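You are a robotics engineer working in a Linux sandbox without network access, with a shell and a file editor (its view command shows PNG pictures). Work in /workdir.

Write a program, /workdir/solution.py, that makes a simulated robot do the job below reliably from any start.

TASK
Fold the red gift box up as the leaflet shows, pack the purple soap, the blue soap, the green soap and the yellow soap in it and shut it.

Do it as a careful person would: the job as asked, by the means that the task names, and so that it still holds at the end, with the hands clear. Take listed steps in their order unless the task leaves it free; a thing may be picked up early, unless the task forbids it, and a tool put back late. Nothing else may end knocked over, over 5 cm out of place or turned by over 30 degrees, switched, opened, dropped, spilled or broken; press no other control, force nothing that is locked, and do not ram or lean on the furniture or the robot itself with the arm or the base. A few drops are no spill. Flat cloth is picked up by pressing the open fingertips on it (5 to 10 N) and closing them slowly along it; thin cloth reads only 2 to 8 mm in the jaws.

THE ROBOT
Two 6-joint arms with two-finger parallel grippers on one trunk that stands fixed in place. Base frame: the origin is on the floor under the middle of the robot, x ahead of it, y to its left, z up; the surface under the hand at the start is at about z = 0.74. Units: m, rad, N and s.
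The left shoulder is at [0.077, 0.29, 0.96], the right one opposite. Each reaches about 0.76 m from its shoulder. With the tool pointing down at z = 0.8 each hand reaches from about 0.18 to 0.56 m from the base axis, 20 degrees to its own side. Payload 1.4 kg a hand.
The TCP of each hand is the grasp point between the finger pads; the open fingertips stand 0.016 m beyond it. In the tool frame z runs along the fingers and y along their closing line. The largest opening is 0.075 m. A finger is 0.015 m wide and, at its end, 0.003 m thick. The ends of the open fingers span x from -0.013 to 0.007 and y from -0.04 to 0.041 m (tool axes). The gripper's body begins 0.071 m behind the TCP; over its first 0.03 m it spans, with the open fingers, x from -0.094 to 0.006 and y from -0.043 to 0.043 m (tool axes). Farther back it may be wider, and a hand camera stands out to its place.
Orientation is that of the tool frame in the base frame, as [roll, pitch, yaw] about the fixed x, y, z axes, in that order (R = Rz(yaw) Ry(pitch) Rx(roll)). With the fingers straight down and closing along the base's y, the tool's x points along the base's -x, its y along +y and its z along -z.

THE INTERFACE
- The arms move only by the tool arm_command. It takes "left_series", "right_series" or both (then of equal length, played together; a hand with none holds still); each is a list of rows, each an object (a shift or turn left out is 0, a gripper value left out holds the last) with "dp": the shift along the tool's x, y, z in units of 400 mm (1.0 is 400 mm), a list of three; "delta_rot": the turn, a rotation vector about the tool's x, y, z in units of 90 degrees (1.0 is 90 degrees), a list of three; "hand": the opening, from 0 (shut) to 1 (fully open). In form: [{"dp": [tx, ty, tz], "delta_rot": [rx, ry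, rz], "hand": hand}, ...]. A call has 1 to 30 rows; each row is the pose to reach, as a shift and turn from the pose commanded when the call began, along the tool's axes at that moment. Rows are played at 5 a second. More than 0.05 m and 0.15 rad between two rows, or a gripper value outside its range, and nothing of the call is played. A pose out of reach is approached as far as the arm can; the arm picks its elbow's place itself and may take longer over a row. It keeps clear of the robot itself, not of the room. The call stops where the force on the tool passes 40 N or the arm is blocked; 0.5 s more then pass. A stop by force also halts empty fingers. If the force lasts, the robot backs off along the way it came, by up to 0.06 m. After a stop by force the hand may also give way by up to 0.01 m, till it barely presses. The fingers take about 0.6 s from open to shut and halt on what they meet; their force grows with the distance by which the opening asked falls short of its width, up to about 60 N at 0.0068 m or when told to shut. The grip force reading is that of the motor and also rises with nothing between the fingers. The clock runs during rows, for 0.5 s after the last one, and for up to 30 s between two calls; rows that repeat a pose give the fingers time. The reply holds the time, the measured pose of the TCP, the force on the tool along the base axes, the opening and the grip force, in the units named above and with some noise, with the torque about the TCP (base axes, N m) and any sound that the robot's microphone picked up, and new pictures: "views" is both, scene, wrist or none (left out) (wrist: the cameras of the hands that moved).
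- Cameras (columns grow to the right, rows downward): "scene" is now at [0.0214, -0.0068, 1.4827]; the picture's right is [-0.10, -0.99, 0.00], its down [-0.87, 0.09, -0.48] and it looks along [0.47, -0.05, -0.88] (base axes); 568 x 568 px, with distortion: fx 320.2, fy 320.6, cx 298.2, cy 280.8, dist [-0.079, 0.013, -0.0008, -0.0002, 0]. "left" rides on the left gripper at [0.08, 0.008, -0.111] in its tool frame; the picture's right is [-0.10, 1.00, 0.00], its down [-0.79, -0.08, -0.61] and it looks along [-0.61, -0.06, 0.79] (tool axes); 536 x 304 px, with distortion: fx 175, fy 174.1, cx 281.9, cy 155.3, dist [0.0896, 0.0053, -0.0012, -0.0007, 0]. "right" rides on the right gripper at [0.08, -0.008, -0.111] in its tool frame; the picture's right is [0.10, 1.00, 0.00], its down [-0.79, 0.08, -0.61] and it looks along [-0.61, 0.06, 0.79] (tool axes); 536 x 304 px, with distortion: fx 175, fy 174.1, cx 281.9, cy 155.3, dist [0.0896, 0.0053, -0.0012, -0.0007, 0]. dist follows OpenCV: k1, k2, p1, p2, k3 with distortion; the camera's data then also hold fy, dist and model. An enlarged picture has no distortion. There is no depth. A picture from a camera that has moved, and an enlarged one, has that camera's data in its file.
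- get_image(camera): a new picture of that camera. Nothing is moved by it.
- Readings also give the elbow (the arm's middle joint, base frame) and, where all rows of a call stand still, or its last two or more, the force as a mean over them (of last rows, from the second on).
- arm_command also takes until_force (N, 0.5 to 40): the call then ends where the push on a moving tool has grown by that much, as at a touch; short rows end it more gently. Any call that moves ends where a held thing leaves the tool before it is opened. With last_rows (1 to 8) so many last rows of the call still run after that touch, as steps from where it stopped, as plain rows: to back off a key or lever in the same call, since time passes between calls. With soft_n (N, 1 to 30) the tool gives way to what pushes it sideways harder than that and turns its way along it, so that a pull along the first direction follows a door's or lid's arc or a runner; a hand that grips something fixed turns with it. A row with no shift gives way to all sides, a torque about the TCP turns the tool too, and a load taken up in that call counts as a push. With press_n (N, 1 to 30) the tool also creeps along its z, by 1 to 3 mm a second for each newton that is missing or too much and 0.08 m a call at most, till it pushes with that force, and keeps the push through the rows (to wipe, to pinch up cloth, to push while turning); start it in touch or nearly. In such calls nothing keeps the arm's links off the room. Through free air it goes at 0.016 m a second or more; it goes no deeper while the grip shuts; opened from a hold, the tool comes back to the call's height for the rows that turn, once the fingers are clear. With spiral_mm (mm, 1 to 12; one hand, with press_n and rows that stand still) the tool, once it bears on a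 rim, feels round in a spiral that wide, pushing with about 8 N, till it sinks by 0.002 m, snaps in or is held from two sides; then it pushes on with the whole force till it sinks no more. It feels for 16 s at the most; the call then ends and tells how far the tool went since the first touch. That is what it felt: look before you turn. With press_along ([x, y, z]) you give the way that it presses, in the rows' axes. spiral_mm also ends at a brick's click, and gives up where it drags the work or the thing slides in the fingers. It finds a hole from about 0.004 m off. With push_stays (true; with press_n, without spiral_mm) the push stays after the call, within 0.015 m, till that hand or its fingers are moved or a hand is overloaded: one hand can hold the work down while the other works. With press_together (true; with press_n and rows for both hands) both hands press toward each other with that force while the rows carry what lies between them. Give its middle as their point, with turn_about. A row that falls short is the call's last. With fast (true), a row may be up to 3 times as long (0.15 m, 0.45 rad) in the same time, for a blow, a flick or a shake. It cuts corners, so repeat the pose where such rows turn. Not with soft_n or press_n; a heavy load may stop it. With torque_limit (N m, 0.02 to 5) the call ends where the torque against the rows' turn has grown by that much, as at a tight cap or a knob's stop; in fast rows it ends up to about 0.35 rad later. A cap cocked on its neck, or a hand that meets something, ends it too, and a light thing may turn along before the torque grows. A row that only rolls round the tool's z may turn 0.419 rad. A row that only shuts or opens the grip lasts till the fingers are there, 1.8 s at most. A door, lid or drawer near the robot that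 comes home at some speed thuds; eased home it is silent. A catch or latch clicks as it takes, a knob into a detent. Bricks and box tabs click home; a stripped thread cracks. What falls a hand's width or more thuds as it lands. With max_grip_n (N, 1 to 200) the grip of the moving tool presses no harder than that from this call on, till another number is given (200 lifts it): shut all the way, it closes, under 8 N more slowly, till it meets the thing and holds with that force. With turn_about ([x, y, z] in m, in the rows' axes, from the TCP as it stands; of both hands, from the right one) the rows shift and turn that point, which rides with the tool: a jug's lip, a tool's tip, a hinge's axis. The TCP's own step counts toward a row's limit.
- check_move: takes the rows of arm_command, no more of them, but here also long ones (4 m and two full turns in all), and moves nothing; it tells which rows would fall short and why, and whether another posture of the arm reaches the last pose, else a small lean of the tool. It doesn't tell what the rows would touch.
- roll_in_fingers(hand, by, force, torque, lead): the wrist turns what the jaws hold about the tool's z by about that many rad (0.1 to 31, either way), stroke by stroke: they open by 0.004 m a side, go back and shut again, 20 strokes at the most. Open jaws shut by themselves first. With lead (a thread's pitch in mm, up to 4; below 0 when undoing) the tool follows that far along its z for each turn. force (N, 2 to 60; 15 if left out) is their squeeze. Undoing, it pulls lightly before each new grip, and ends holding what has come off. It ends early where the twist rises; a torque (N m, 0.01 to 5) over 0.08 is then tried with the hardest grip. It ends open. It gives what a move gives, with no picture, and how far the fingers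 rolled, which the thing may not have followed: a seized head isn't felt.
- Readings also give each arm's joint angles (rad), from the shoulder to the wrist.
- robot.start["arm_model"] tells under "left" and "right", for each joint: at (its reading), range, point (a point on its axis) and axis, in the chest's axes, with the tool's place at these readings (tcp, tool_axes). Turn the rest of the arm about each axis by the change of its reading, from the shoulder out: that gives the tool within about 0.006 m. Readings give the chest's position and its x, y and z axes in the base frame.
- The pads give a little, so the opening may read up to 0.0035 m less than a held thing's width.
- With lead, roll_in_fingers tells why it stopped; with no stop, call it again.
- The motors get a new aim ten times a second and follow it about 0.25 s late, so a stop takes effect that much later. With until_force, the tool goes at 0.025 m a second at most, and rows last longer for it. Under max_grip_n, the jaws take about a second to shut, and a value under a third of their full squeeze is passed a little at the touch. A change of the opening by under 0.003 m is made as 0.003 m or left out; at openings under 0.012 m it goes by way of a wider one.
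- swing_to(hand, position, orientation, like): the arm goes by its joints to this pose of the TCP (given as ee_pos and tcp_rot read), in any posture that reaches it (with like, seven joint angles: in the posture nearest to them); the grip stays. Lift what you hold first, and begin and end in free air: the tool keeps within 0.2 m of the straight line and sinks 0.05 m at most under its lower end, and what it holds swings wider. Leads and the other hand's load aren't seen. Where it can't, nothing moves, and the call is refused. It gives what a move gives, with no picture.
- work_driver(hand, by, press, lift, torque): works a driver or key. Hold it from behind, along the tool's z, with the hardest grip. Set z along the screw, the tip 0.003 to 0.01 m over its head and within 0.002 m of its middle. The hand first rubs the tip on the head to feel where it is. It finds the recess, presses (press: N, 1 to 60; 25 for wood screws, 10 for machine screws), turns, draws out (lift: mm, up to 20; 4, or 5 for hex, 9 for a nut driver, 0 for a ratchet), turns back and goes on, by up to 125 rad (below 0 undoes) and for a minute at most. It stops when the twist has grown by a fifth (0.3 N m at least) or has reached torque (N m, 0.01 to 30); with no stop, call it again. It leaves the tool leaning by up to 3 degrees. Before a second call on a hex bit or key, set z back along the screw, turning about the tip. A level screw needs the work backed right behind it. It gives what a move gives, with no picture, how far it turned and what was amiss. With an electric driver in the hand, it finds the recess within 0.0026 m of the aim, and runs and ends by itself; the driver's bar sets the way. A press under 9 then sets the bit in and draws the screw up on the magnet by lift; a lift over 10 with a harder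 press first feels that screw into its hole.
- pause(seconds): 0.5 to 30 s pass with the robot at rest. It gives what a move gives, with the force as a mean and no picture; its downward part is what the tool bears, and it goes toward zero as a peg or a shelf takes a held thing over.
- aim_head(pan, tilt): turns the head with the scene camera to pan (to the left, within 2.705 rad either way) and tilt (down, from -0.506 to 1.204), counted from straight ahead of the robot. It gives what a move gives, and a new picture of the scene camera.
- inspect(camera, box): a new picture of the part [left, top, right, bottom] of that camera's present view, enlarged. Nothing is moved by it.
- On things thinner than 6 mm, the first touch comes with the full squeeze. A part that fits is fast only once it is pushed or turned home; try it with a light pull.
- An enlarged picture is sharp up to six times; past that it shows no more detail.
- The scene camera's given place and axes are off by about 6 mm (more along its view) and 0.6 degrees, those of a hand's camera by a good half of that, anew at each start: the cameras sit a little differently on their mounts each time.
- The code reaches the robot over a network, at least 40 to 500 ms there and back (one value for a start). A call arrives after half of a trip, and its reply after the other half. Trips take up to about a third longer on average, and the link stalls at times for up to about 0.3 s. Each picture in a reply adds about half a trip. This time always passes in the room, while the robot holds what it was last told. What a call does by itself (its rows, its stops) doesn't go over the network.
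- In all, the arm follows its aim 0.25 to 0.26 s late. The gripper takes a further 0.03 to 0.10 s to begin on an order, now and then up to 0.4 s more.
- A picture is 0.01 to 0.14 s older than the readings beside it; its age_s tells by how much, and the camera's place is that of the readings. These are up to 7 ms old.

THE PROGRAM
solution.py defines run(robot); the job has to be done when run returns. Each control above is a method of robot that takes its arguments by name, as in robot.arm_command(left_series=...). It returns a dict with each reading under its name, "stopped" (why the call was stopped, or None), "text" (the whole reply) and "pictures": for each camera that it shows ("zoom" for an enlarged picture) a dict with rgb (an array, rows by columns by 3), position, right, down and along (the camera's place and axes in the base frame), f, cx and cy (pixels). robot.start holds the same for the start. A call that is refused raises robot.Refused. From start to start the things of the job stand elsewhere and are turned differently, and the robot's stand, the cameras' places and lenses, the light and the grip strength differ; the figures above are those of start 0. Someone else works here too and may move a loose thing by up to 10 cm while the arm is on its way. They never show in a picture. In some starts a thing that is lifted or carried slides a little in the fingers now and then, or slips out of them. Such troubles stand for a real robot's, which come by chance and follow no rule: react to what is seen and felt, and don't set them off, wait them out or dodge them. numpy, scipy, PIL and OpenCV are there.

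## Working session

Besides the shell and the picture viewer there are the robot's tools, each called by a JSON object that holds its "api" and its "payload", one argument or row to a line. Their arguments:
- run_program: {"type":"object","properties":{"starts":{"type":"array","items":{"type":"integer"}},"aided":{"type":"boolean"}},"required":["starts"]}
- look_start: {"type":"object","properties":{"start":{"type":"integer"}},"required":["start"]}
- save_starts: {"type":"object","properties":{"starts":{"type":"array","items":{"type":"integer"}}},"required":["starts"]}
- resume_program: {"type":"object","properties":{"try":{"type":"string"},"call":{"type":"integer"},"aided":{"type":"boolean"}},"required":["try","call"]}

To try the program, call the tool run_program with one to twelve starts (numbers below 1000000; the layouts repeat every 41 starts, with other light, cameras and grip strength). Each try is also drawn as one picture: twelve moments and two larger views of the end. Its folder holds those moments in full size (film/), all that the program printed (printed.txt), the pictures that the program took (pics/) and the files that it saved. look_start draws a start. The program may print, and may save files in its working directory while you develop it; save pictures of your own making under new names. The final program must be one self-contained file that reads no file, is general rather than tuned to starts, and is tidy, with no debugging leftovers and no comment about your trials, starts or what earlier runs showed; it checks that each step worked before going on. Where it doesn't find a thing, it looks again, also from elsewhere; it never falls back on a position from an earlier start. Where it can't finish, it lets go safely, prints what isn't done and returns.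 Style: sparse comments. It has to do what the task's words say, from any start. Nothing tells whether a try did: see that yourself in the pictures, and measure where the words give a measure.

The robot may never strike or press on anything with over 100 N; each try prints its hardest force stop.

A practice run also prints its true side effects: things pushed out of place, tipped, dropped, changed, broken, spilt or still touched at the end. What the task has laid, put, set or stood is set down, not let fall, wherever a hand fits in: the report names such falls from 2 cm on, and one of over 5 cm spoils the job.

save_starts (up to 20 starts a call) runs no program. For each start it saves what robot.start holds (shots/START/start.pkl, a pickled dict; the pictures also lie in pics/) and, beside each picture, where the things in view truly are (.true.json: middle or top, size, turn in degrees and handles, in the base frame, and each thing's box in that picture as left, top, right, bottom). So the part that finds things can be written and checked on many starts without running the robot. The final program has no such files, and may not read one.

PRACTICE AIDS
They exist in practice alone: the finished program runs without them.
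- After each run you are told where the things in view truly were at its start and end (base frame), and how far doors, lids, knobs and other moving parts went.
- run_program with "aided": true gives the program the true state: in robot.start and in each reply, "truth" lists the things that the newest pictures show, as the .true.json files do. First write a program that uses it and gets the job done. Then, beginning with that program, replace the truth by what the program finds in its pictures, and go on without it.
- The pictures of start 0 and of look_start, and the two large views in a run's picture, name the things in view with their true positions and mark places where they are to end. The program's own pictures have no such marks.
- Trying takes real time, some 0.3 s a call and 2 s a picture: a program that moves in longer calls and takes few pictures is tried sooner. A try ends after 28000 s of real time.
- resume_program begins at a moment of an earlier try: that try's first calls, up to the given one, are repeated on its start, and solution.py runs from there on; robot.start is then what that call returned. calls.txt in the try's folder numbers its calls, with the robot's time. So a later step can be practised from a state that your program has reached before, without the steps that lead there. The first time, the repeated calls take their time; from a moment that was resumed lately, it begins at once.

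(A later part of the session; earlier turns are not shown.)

```bash
cd /workdir && cat src/l_soap.py dev/harness.py mk.py dev/x_sides.py dev/obs.py dev/ed.py
```

```text
SPOTS = [(x, y) for y in (42, -25) for x in (-40, 40)]
OPEN_FOR_SOAP, SHUT_ON_SOAP, OFF_SOAP = 0.07, 0.03, 0.055


def soap_grips():
    """Poses of a hand in a soap's axes; the jaws close across its width."""
    flip, tilt, along = every((0, 180), range(-49, 50, 7), (-0.013, 0, 0.013))
    R = turn(flip[:, None] * DEG * UP) @ turn(tilt[:, None] * DEG * EY) @ np.diag([-1.0, 1, -1])
    height = -0.005 + 0.007 * np.abs(np.sin(tilt * DEG))
    return pose(np.c_[along, 0 * along, height], R), -np.abs(tilt) / 14 - np.abs(along) * 100


def stances(T, rolls, pitches=(0,)):
    """A soap at T, also tipped a little with one edge still down."""
    roll, pitch = every(rolls, pitches) * DEG
    R = turn(roll[:, None] * EX) @ turn(pitch[:, None] * EY)
    return T @ pose(UP * (np.abs(R[:, 2]) @ SOAP / 2 - SOAP[2] / 2)[:, None], R), -(np.abs(roll) + np.abs(pitch)) * 12


def soap_points(T):
    return apply(T, every((-0.5, -0.17, 0.17, 0.5), (-0.5, 0, 0.5), (-0.5,)).T * SOAP)


def carry_way(rig, name, hand, first, last, grip):
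    """The hand's poses from above the soap to above its goal, as low as is clear; or None."""
    arm = rig.arm[hand]
    ends = arm.solve(np.array([first, last]))
    poses = arm.at(np.linspace(*ends, int(np.abs(ends[1] - ends[0]).max() / 0.1 + np.linalg.norm(gap(first, last)[:3]) / 0.025) + 3))
    under = np.array([soap_points(T) for T in poses @ inv(grip)])
    poses, under = shifted(poses, UP * (TABLE - under[..., 2].min(1))[:, None]), under - UP * (under[..., 2].min(1) - TABLE)[:, None, None]
    blocks = rig.box.blocks() + rig.room.soap_blocks([name]) + rig.room.fixtures
    heights = np.full(len(poses), np.inf)
    for height in (0.085, 0.064, 0.036, 0.015):
        clear = distances(under + height * UP, blocks).min(1) > 0.012 + 0.013 * (under[..., 2].min(1) + height < TABLE + 0.03)
        clear &= rig.merit(hand, shifted(poses, height * UP), SOAP[1], without=[name]) > 1
        heights[clear] = height
    if np.isinf(heights).any():
        return None
    heights = np.max([np.pad(heights, 2, "edge")[i:i + len(heights)] for i in range(5)], 0)
    return shifted(poses, heights[:, None] * UP)


def plan_carry(rig, name, goals, likings):
    """The best way to take a soap to one of these poses: the hand, its poses on the way and the goal."""
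    grips, liking = soap_grips()
    starts, start_liking = stances(rig.room.soaps[name], (0, -11, 11))
    options = []
    for hand in SIDE:
        merit = rig.merit(hand, starts[:, None] @ grips, OPEN_FOR_SOAP, without=[name], touching=True)
        value = np.where(merit > 0, np.minimum(merit, 8) + start_liking[:, None] + liking, -99)
        for g in np.argsort(-value.max(0))[:max(12, 3000 // len(goals))]:
            s = np.argmax(value[:, g])
            if value[s, g] < -90:
                break
            merit = rig.merit(hand, goals @ grips[g], OFF_SOAP, without=[name], touching=True)
            total = np.where(merit > 0, np.minimum(merit, 8) + likings + value[s, g], -99)
            options += [(total[k], hand, g, s, k) for k in np.argsort(-total)[:2] if total[k] > -90]
    for _, hand, g, s, k in sorted(options, reverse=True)[:25]:
        first, last = starts[s] @ grips[g], goals[k] @ grips[g]
        way = carry_way(rig, name, hand, first, last, grips[g])
        if way is not None:
            return hand, first, way, last, goals[k]
    return None


def carry(rig, name, hand, first, way, last, goal):
    def holding():
        return SOAP[1] - 0.007 < rig.width(hand) < SOAP[1] + 0.008

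    rig.travel(hand, shifted(first, 0.05 * UP), OPEN_FOR_SOAP)
    offset = soap_offset(rig, name, hand)
    if offset is not None:
        first = offset @ first
        down = between(shifted(first, 0.05 * UP), first, 0.015) + [first] + [(first, SHUT_ON_SOAP)] * 4
        across = between(first, way[0], 0.015) + list(way[1:])
        lower = between(way[-1], shifted(last, 0.001 * UP), 0.012) + [last]
        if all(rig.play({hand: rows}) and holding() for rows in (down, across, lower)):
            rig.play({hand: [(last, OFF_SOAP)] * 4 + between(last, shifted(last, 0.07 * UP), 0.02)})
            rig.room.soaps[name] = level(goal, TABLE + 2 * HALF_CARD * in_tray(rig.box, goal))
        else:
            if holding():
                rig.move(hand, shifted(rig.where(hand), -0.08 * UP), step=0.008, until_force=12)
            rig.back_off(hand)
    rig.stand_aside(hand)
    see_soaps(rig)


def packed(box, T):
    """Whether a soap lies flat in the tray and leaves room for the wings and the flap."""
    P = apply(inv(box.T), soap_points(T)) / MM
    return np.abs(P[:, 0]).max() < 82 and P[:, 1].min() > -64 and P[:, 1].max() < 83 and P[:, 2].max() < 8


def table_spots(rig, name, passed):
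    """Poses on the table that are clear of the other soaps and of these points."""
    room = rig.room
    middle = apply(inv(room.edge), [0.4, 0, 0])[1]
    depth, along, yaw = every(np.arange(0.045, 0.42, 0.025), middle + np.arange(-0.7, 0.7, 0.025), np.arange(0, 180, 30) * DEG)
    P = apply(room.edge, np.c_[depth, along, 0 * depth + SOAP[2] / 2])
    reach = np.min([np.hypot(P[:, 0] - 0.06, P[:, 1] - y) for y in (-0.3, 0.3)], 0)
    near = (reach < 0.66) & (P[:, 0] > 0.26) & (distances(P, room.fixtures) > 0.08) & (room.depth(P) > 0.044)
    spots = pose(P[near], turn(yaw[near, None] * UP))
    P = np.array([soap_points(T) for T in spots])
    clear = cKDTree(passed[:, :2]).query(P[..., :2], distance_upper_bound=0.1)[0].min(1) > 0.022
    clear &= distances(P, room.soap_blocks([name])).min(1) > 0.028
    return spots[clear], reach[near][clear]


def set_down_elsewhere(rig, name, passed, toward):
    """Takes a soap to a free spot that is easy to reach and near the given point."""
    spots, reach = table_spots(rig, name, passed)
    liking = -np.maximum(reach - 0.48, 0) * 40 - np.linalg.norm(spots[:, :2, 3] - toward[:2], axis=1) * 15
    best = np.argsort(-liking)[:120]
    goals = np.concatenate([spots[best], spots[best] @ pose(R=turn(np.pi * UP))])
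    plan = plan_carry(rig, name, goals, np.tile(liking[best], 2)) if len(best) else None
    if plan:
        carry(rig, name, *plan)
    return bool(plan)


def draw_nearer(rig, name):
    """Draws a soap that no hand can take hold of toward the robot."""
    T, room = rig.room.soaps[name], rig.room
    R = leaning(rig.rng, 4000, 68)
    poses = resting(T[:3, 3] + UP * SOAP[2] / 2 + np.zeros((len(R), 3)), R)
    blocks = rig.box.blocks() + room.soap_blocks([name]) + room.fixtures
    options = []
    for hand in SIDE:
        merit = rig.merit(hand, poses, 0, touching=True)
        ways = np.argsort(-merit)[:60]
        shoulder = unit([0.06 - T[0, 3], 0.3 * SIDE[hand] - T[1, 3], 0])
        for angle, length in every(np.arange(-60, 61, 15) * DEG, (0.03, 0.06, 0.09, 0.12)).T:
            shift = length * turn(angle * UP) @ shoulder
            P = soap_points(T) + UP * 0.003 + np.linspace(0.3, 1, 6)[:, None, None] * shift
            if distances(P, blocks).min() > 0.012 and room.depth(T[:3, 3] + shift) > 0.05:
                both = np.minimum(merit[ways], rig.merit(hand, shifted(poses[ways], shift), 0, touching=True))
                if both.max() > 0:
                    options.append((min(both.max(), 8) + shift @ shoulder * 100, hand, ways[np.argmax(both)], tuple(shift)))
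    if not options:
        return False
    _, hand, k, shift = max(options)
    slide(rig, hand, poses[k], np.array(shift), 7)
    room.soaps[name] = shifted(T, shift)
    see_soaps(rig)
    return True


def clear_the_table(rig, passed, toward):
    """Moves the soaps that lie where the box or the fingers will pass."""
    for _ in range(16):
        tree = cKDTree(passed[:, :2])
        names = [name for name, T in rig.room.soaps.items() if tree.query(soap_points(T)[:, :2])[0].min() < 0.012]
        names.sort(key=lambda name: rig.room.soaps[name][0, 3])
        if not (any(set_down_elsewhere(rig, name, passed, toward) for name in names)
                or any(draw_nearer(rig, name) for name in names)):
            return


def free_spots(rig, name):
    """Poses in the tray that are clear of the other soaps, with how much they are liked."""
    box, goals, likings = rig.box, [], []
    for (x, y), flip in itertools.product(SPOTS, (0, np.pi)):
        T = pose(box.point(x, y, 3) + UP * SOAP[2] / 2, box.T[:3, :3] @ turn(flip * UP))
        if distances(soap_points(T) + 0.005 * UP, rig.room.soap_blocks([name])).min() > 0.002:
            poses, liking = stances(T, (0, -12, 12), (0, -9, 9, -18, 18))
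            goals.append(poses)
            likings.append(liking)
    return (np.concatenate(goals), np.concatenate(likings)) if goals else None


def pack_one(rig, name):
    spots = free_spots(rig, name)
    plan = spots and plan_carry(rig, name, *spots)
    if plan:
        carry(rig, name, *plan)
    return bool(plan)


def pack(rig):
    for _ in range(24):
        see_box(rig)
        names = [name for name, T in rig.room.soaps.items() if not packed(rig.box, T)]
        if not names:
            return
        names.sort(key=lambda name: np.linalg.norm(rig.room.soaps[name][:2, 3] - rig.box.T[:2, 3]))
        rim = rim_of(rig.box)
        around = np.r_[rim[rim[:, 2] < TABLE + 0.06], apply(rig.box.T, every(*[np.arange(-0.1, 0.11, 0.02)] * 2, (0,)).T)]
        if not (any(pack_one(rig, name) for name in names)
                or any(set_down_elsewhere(rig, name, around, rig.box.T[:3, 3]) for name in names)
                or any(draw_nearer(rig, name) for name in names)):
            break
    raise Failed("the soaps are not all in the box")


import pickle,base64,time,traceback
np.set_printoptions(precision=3,suppress=True,linewidth=200)
NAMES={'right side':'side+','left side':'side-','right front ear':'front ear+','left front ear':'front ear-','right back ear':'back ear+','left back ear':'back ear-','front wall':'front','wall top':'rim','inner wall':'inner','back wall':'back','lid':'lid','right lid wing':'wing+','left lid wing':'wing-','lid flap':'flap'}
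short=lambda n:n.replace('front ear','fe').replace('back ear','be')
LOGF=open('log.txt','w'); OBS=[]; BRIEF=[]; T_START=time.time()
def log(*a): print(*a,file=LOGF,flush=True)
def brief(s): BRIEF.append(s); log('##',s)
G=globals()
def hook(name,owner=None):
    def deco(f):
        old=getattr(owner,name) if owner else G.get(name)
        g=lambda *a,**k:f(old,*a,**k)
        if owner: setattr(owner,name,g)
        else: G[name]=g
    return deco
Rig.n=0; Rig.watch=None; Rig.truth=None
@hook('call',Rig)
def _(old,s,name,**k):
    r=old(s,name,**k); s.n+=1
    more=[l for l in r['text'].split('\n') if not l.startswith(('left_','right_','chest','head pan','clock')) and 'joints allow' not in l and not l.startswith('stops so far')]
    if more and name=='arm_command':
        log('  !',s.n,' | '.join(more)[:260]); t=' '.join(more)
        BRIEF.append('!%d:'%s.n+('slip' if 'held thing' in t else 'reach' if 'out of reach' in t else 'stop' if r['stopped'] else t.replace('heard: ','')[:14]))
    if 'truth' in r and r.get('pictures'): s.truth=r['truth']
    return r
def true_box(s,prior):
    T={t['name'][13:] or 'box':t for t in s.truth if t['name'].startswith('red')}; A={NAMES[k]:v['now'] for k,v in T.items() if k in NAMES}; P=prior.T
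    if 'box' in T: c=T['box']['centre']; P=lying(c[0],c[1],T['box']['yaw']*DEG)
    B=prior.but(A,P)
    if 'back' not in A and 'lid' in T:
        c=T['lid']['centre']; l=B.angles['lid']*DEG; y=apply(inv(P),c)[1]-0.0865
        B=B.but({'back':(np.arctan2(c[2]-0.7415,y)-np.arctan2(0.0816*np.sin(l),0.048+0.0816*np.cos(l)))/DEG})
    return B,set(A),T.get('box',{}).get('tilt',0)
def true_soaps(s): return [pose(t['centre'],turn([0,0,t['yaw']*DEG])) for t in s.truth if t['name']=='soap']
def fmt(B,names): return ','.join('%.0f'%B.angles[n] for n in names)
def keep(s,tag,pic,**more):
    OBS.append(dict(tag=tag,n=s.n,pic={**{k:v for k,v in pic.items() if k!='rgb'},'png':cv2.imencode('.png',pic['rgb'][:,:,::-1])[1].tobytes()},truth=s.truth,balls=s.balls(),skew=s.skew,white=s.white,room=pickle.dumps(s.room.__dict__),
        prior=s.box and (s.box.T,s.box.angles),reply={k:v for k,v in s.reply.items() if k not in('pictures','truth')},arm={h:(s.arm[h].errors,s.arm[h].mount) for h in SIDE},**more))
TAG=['survey',()]
@hook('view_of')
def _(old,s,camera,picture=None):
    if picture is not None and camera!='scene': return old(s,camera,picture)
    picture=picture or picture_of(s,camera)
    keep(s,TAG[0],picture,camera=camera,names=TAG[1]); return old(s,camera,picture)
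def picture_of(s,camera): return s.call('get_image',camera=camera)['pictures'][camera]
def tagged(name,tag):
    @hook(name)
    def _(old,s,*a):
        was=TAG[:]; TAG[:]=tag,a[0] if a else ()
        try: return old(s,*a)
        finally: TAG[:]=was
for _a in(('see_box','box'),('see_soaps','soaps'),('box_still_there','still'),('soap_offset','hover'),('calibrate','cal')): tagged(*_a)
Rig.world=np.eye(4)
@hook('survey')
def _(old,s):
    old(s); r=s.room; f=inv(r.edge)@r.leaflet[0][0]
    if s.truth: s.world=s.box.T@inv(true_box(s,s.box)[0].T)
    log('survey edge %.0f %.1f deep %.0f ends %.0f %.0f leaflet %.0f %.0f'%(r.edge[:3,3]@r.edge[:3,0]*1e3,np.arctan2(r.edge[1,0],r.edge[0,0])/DEG,r.deep*1e3,r.ends[0]*1e3,r.ends[1]*1e3,f[0,3]*1e3-100,f[1,3]*1e3),'skew',(gap(np.eye(4),s.skew)*1e3).round(),'world',(gap(inv(s.world)@s.box.T,s.box.T)*1e3).round())
@hook('see_box')
def _(old,s,names=()):
    was=s.box; mf=[]; keepf=G['find_box']
    def fb(*a): r=keepf(*a); mf.append(round(r[1],2)); return r
    G['find_box']=fb
    try: old(s,names)
    finally: G['find_box']=keepf
    B=s.box; d=gap(was.T,B.T); X,seen,tilt=true_box(s,B) if s.truth else (B,set(),0); e=gap(s.world@X.T,B.T)
    log('  box',s.n,edge_xy(s,B.T),'moved',(B.T[:3,:3].T@d[:3]*1e3).round()[:2],'%.1f'%(d[5]/DEG),'err',(e[:2]*1e3).round(),'%.1f'%(e[5]/DEG),mf,'tilt %s'%tilt if tilt else '',' '.join('%s %.0f%s'%(short(n),B.angles[n],'/%.0f'%X.angles[n] if n in seen else '') for n in CREASES if max(abs(B.angles[n]),abs(X.angles[n]))>1))
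    names=list(names)
    if names: BRIEF[-1]+='='+fmt(B,names[:3] if 'side' not in names[0] else names[:1])
    bad=[short(n)+'%.0f/%.0f'%(B.angles[n],X.angles[n]) for n in seen if abs(B.angles[n]-X.angles[n])>9]
    if bad: brief('VIS[%s]'%' '.join(bad))
@hook('see_soaps')
def _(old,s):
    was=dict(s.room.soaps); old(s); S=true_soaps(s) if s.truth else []
    for n,T in s.room.soaps.items():
        m=np.linalg.norm(gap(was[n],T)[:2]) if n in was else 1; U=min(S+[T@pose([1,0,0])],key=lambda U:np.linalg.norm((s.world@U)[:2,3]-T[:2,3])); e=gap(s.world@U,T)
        if m>0.006 or 0.006<np.linalg.norm(e[:3])<0.9: log('  soap',n,edge_xy(s,T),'moved %.0f'%(m*1e3),'err',(e[:3]*1e3).round(),'%.0f'%(wrap(e[5],np.pi)/DEG),[t['tilt'] for t in s.truth or [] if t['name']=='soap' and t['tilt']])
@hook('box_still_there')
def _(old,s):
    r=old(s)
    if not r: brief('boxmoved')
    return r
@hook('soap_offset')
def _(old,s,n,h):
    r=old(s,n,h); T=s.room.soaps[n]
    if r is None: brief('soapgone')
    else: d=gap(T,r@T); log('     offset',(T[:3,:3].T@d[:3]*1e3).round()[:2],'%.0f'%(d[5]/DEG))
    return r
CALS=[]
@hook('fit_camera')
def _(old,*a): r=old(*a); CALS.append(round(r[1],2)); return r
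@hook('calibrate')
def _(old,s,h):
    CALS.clear(); old(s,h); a=s.arm[h]
    log('cal',h,len(a.views),(a.errors[:6]/DEG).round(1),(a.errors[6:9]*1e3).round(1),(a.errors[12:]*1e3).round(1),'res',*[round(1e3*np.linalg.norm((a.camera(r)@inv(a.mount)-v@inv(a.mount))[:3,3]),1) for r,v in a.views],'mf',*CALS)
    brief('cal%d'%len(a.views))
def state(s): return pickle.dumps({**{k:v for k,v in s.__dict__.items() if k not in('robot','reply','arm','room','box','truth','watch','job','scene','last_look')},'scene':{k:s.scene.__dict__[k] for k in('T','f','centre','dist','size')},'arm':{h:s.arm[h].__dict__ for h in SIDE},'room':s.room.__dict__,'box':(s.box.T,s.box.angles)})
def checkpoint(s,tag):
    open(f'ck{s.n}.pkl','wb').write(state(s)); log('CK',s.n,tag,'t=%.0f clock=%.0f'%(time.time()-T_START,s.reply['clock'])); pickle.dump(OBS,open('obs.pkl','wb'))
def restore(s):
    d=pickle.loads(base64.b64decode(STATE))
    for h in SIDE: s.arm[h].__dict__.update(d['arm'][h])
    s.room.__dict__.update(d.pop('room')); s.box=Box(*d.pop('box')); d.pop('arm'); s.scene=View.__new__(View); s.scene.__dict__.update(d.pop('scene')); s.__dict__.update(d)
def where_in(s,h):
    B=s.box.T; W=inv(B)@s.where(h); return (W[:3,3]*1000+[0,0,1.5])
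RAW=[]
@hook('advance',Stroke)
def _(old,k,end):
    s=k.rig; job=s.job; W=k.work; R=s.box.T[:3,:3].T; i=lambda v:' '.join('%d'%round(x) for x in v)
    for e in [*range(k.done+CHUNK,end,CHUNK),end]:
        old(k,e); miss=k.miss(); j=e-1; mark=W.marks.get(e,''); t=''; B=None
        if k.helpers and AIDED and (WATCH==2 and mark not in('table','press') and k.loads[k.hand][j].any() or WATCH and (mark in('held','deepest','rolled','latch','ajar') or W.grips.get(e)==200) or WATCH==3):
            s.truth=None; picture_of(s,'scene'); tr=s.truth or []; B,seen,tilt=true_box(s,s.box) if tr else (s.box,set(),0)
            if not set(job.moving)<=seen: picture_of(s,k.hand); s.truth=tr+[x for x in s.truth or [] if x['name'] not in {y['name'] for y in tr}]; B,seen,tilt=true_box(s,s.box)
            t='true %s d %s%s'%(','.join('%.0f'%B.angles[n] if n in seen else '?' for n in job.moving+[n for n in ALSO if n not in job.moving]),(R@(s.world@B.T-s.box.T)[:3,3]*1000).round()[:2],' tilt %s'%tilt if tilt else '')
        log('    ',s.n,j,mark,fmt(W.boxes[j],job.moving) if k.helpers else '',t,'w%.0f e[%s] L[%s] x[%s] F[%s] t%.0f'%(s.width(k.hand)*1e3,i(-R@miss*1000),i(R@k.loads[k.hand][j,:3]),i(R@k.extra),i(R@s.reply[k.hand+'_force']),s.trim[k.hand][2]*1e3),
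            *['| e[%s] F[%s] t%.0f'%(i(R@(s.where(o)-k.poses[o][j])[:3,3]*1000),i(R@s.reply[o+'_force']),s.trim[o][2]*1e3) for o in k.helpers])
Rig.job=None
@hook('perform')
def _(old,s,job,h,a,b):
    checkpoint(s,'before '+job.moving[0]); z=job.work.poses[a,len(job.work.boxes)//3]; p=job.helper.poses[b,9]
    log('  job',job.moving[0],h,'z',z[:3,2].round(2),'x',z[:3,0].round(1),'p',(z[:2,3]*1e3).round(),'| pin',(p[:2,3]*1e3).round(),p[:3,2].round(2),'from',fmt(s.box,job.moving))
    BRIEF.append(short(job.moving[-1] if len(job.moving)==1 else {3:job.moving[0],5:'roll'}[len(job.moving)] if 'lid' not in job.after or job.after['lid']<60 else 'lid')+h[0].upper())
    s.job=job; old(s,job,h,a,b); s.job=None
def edge_xy(s,T): return '%.0f,%.0f,%.0f'%(*(apply(inv(s.room.edge),T[:3,3])[:2]*1e3),wrap(np.arctan2(T[1,0],T[0,0])-np.arctan2(s.room.edge[1,0],s.room.edge[0,0])-np.pi)/DEG)
for _name in('tow_box','drag_blank'):
    @hook(_name)
    def _(old,s,goal,_name=_name): checkpoint(s,_name); log('  ',_name,edge_xy(s,s.box.T),'->',edge_xy(s,goal)); BRIEF.append(_name[:3]); old(s,goal)
@hook('carry')
def _(old,s,n,h,f,w,l,g):
    checkpoint(s,'carry'); log('  carry',n,h,edge_xy(s,s.room.soaps[n]),'->',edge_xy(s,g),'leans %.0f %.0f tip %.0f'%(lean_of(f),lean_of(l),np.arccos(min(1,g[2,2]))/DEG)); old(s,n,h,f,w,l,g)
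    d=gap(g,s.room.soaps[n]); brief('%s%s(%.0f)'%('PK' if in_tray(s.box,g) else 'pk',h[0].upper(),np.linalg.norm(d[:2])*1e3)); log('     off',(g[:3,:3].T@d[:3]*1e3).round(),'%.0f'%(wrap(d[5],np.pi)/DEG))
@hook('draw_nearer')
def _(old,s,n):
    T=s.room.soaps[n]; r=old(s,n)
    if r: brief('draw(%.0f)'%(np.linalg.norm(gap(T,s.room.soaps[n])[:2])*1e3))
    return r
@hook('plan_places')
def _(old,s,jobs):
    if not hasattr(s,'plan'): s.plan=old(s,jobs)
    log('plan',[(short(n),edge_xy(s,P@HOME)) for n,P in s.plan[0].items()]); return s.plan
def run(robot):
    if STATE:
        for h in(*SIDE,'scene'): robot.start.setdefault('pictures',{}).setdefault(h,dict(position=[0,0,0],right=[1,0,0],down=[0,1,0],along=[0,0,1],rgb=np.uint8(np.random.rand(8,8,3)*200)))
    G['AIDED']='truth' in robot.start; s=Rig(robot)
    if STATE: restore(s); G['survey']=G['calibrate']=lambda *a:None
    try: MAIN(s); brief('DONE')
    except (Failed,robot.Refused) as e: brief('FAILED %s'%e); log(traceback.format_exc())
    except Exception: brief('ERROR '+traceback.format_exc()[-700:])
    pickle.dump(OBS,open('obs.pkl','wb'))
    if LOOK_AWAY:
        try: s.robot.aim_head(pan=2.6,tilt=-0.4)
        except Exception: pass
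    print(' '.join(BRIEF),'| n=%d clock=%.0f t=%.0f'%(s.n,s.reply['clock'],time.time()-T_START))
CHUNK=99; LOOK_AWAY=False; WATCH=1; ALSO=[]; MAIN=lambda s:do_the_job(s)
# mk.py [aided] [EXTRA.py] [RUN:CALL]   -> solution.py with the dev harness
import sys,glob,base64,pickle,py_compile,numpy as np
A=sys.argv[1:]; src=''.join(open(f).read().rstrip()+'\n\n\n' for f in sorted(glob.glob('/workdir/src/[a-w]_*.py')))
if A==['final']: out=src.rstrip()+'\n'
else:
    ck=[a for a in A if ':' in a]; st=None
    if ck: run,n=ck[0].split(':'); st=base64.b64encode(open(glob.glob(f'/workdir/runs/{run}*/ck{n}.pkl')[0],'rb').read()).decode()
    out=src+f'STATE={st!r}\n'+open('/workdir/dev/harness.py').read()
    for a in A:
        if a.endswith('.py'): out+=open(a).read()
open('/workdir/solution.py','w').write(out); py_compile.compile('/workdir/solution.py',doraise=True); print(len(out.split('\n')),'lines')
WATCH=2
@hook('perform')
def _(old,s,job,h,a,b):
    roll='side+' in job.after and 'rim' in job.after
    G.update(CHUNK=1 if roll else 99,WATCH=2,ALSO=['front ear+','front ear-','side+','side-'] if roll else []); old(s,job,h,a,b)
    if roll: s.rolled=True
@hook('folded')
def _(old,s,name,tries): return tries>0 if name=='inner' else old(s,name,tries)
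def MAIN(s):
    survey(s); look(s)
    for h in SIDE: calibrate(s,h)
    jobs=nominal_jobs(); places,passed=plan_places(s,jobs); clear_the_table(s,passed,places['lid'][:3,3])
    fold(s,list(places)[:6],jobs,places); checkpoint(s,'end')
exec(open('/workdir/dev/lay.py').read().split("if __name__")[0])
NAMES={'right side':'side+','left side':'side-','right front ear':'front ear+','left front ear':'front ear-','right back ear':'back ear+','left back ear':'back ear-','front wall':'front','wall top':'rim','inner wall':'inner','back wall':'back','lid':'lid','right lid wing':'wing+','left lid wing':'wing-','lid flap':'flap'}
short=lambda n:n.replace('front ear','fe').replace('back ear','be')
def obs(run):
    O=pickle.load(open(glob.glob(f'/workdir/runs/{run}/obs.pkl')[0],'rb'))
    for o in O:
        o['pic']['rgb']=cv2.imdecode(np.frombuffer(o['pic']['png'],np.uint8),1)[:,:,::-1].copy()
        T={t['name'][13:] or 'box':t for t in o['truth'] or [] if t['name'].startswith('red')}; o['A']={NAMES[k]:v['now'] for k,v in T.items() if k in NAMES}
        o['T']=lying(*T['box']['centre'][:2],T['box']['yaw']*DEG) if 'box' in T else None
    return O
def sheet(ims,cols,w,path='/workdir/pics/m.png'):
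    ims=[cv2.resize(np.uint8(im),(w,int(im.shape[0]*w/im.shape[1])),interpolation=cv2.INTER_AREA) for im in ims]; h=max(i.shape[0] for i in ims); ims=[np.pad(i,((0,h-i.shape[0]),(0,0),(0,0))) for i in ims]
    ims+=[0*ims[0]]*(-len(ims)%cols); cv2.imwrite(path,np.vstack([np.hstack(ims[i:i+cols]) for i in range(0,len(ims),cols)])[:,:,::-1])
import re,sys
def sub(path,old,new,count=1):
    s=open(path).read()
    assert s.count(old)>=1,(path,old[:80])
    assert count==0 or s.count(old)==count,(path,s.count(old),old[:80])
    open(path,'w').write(s.replace(old,new))
def cut(path,start,end,new):
    s=open(path).read(); i=s.index(start); j=s.index(end,i+1) if end else len(s)
    open(path,'w').write(s[:i]+new+s[j:])
```

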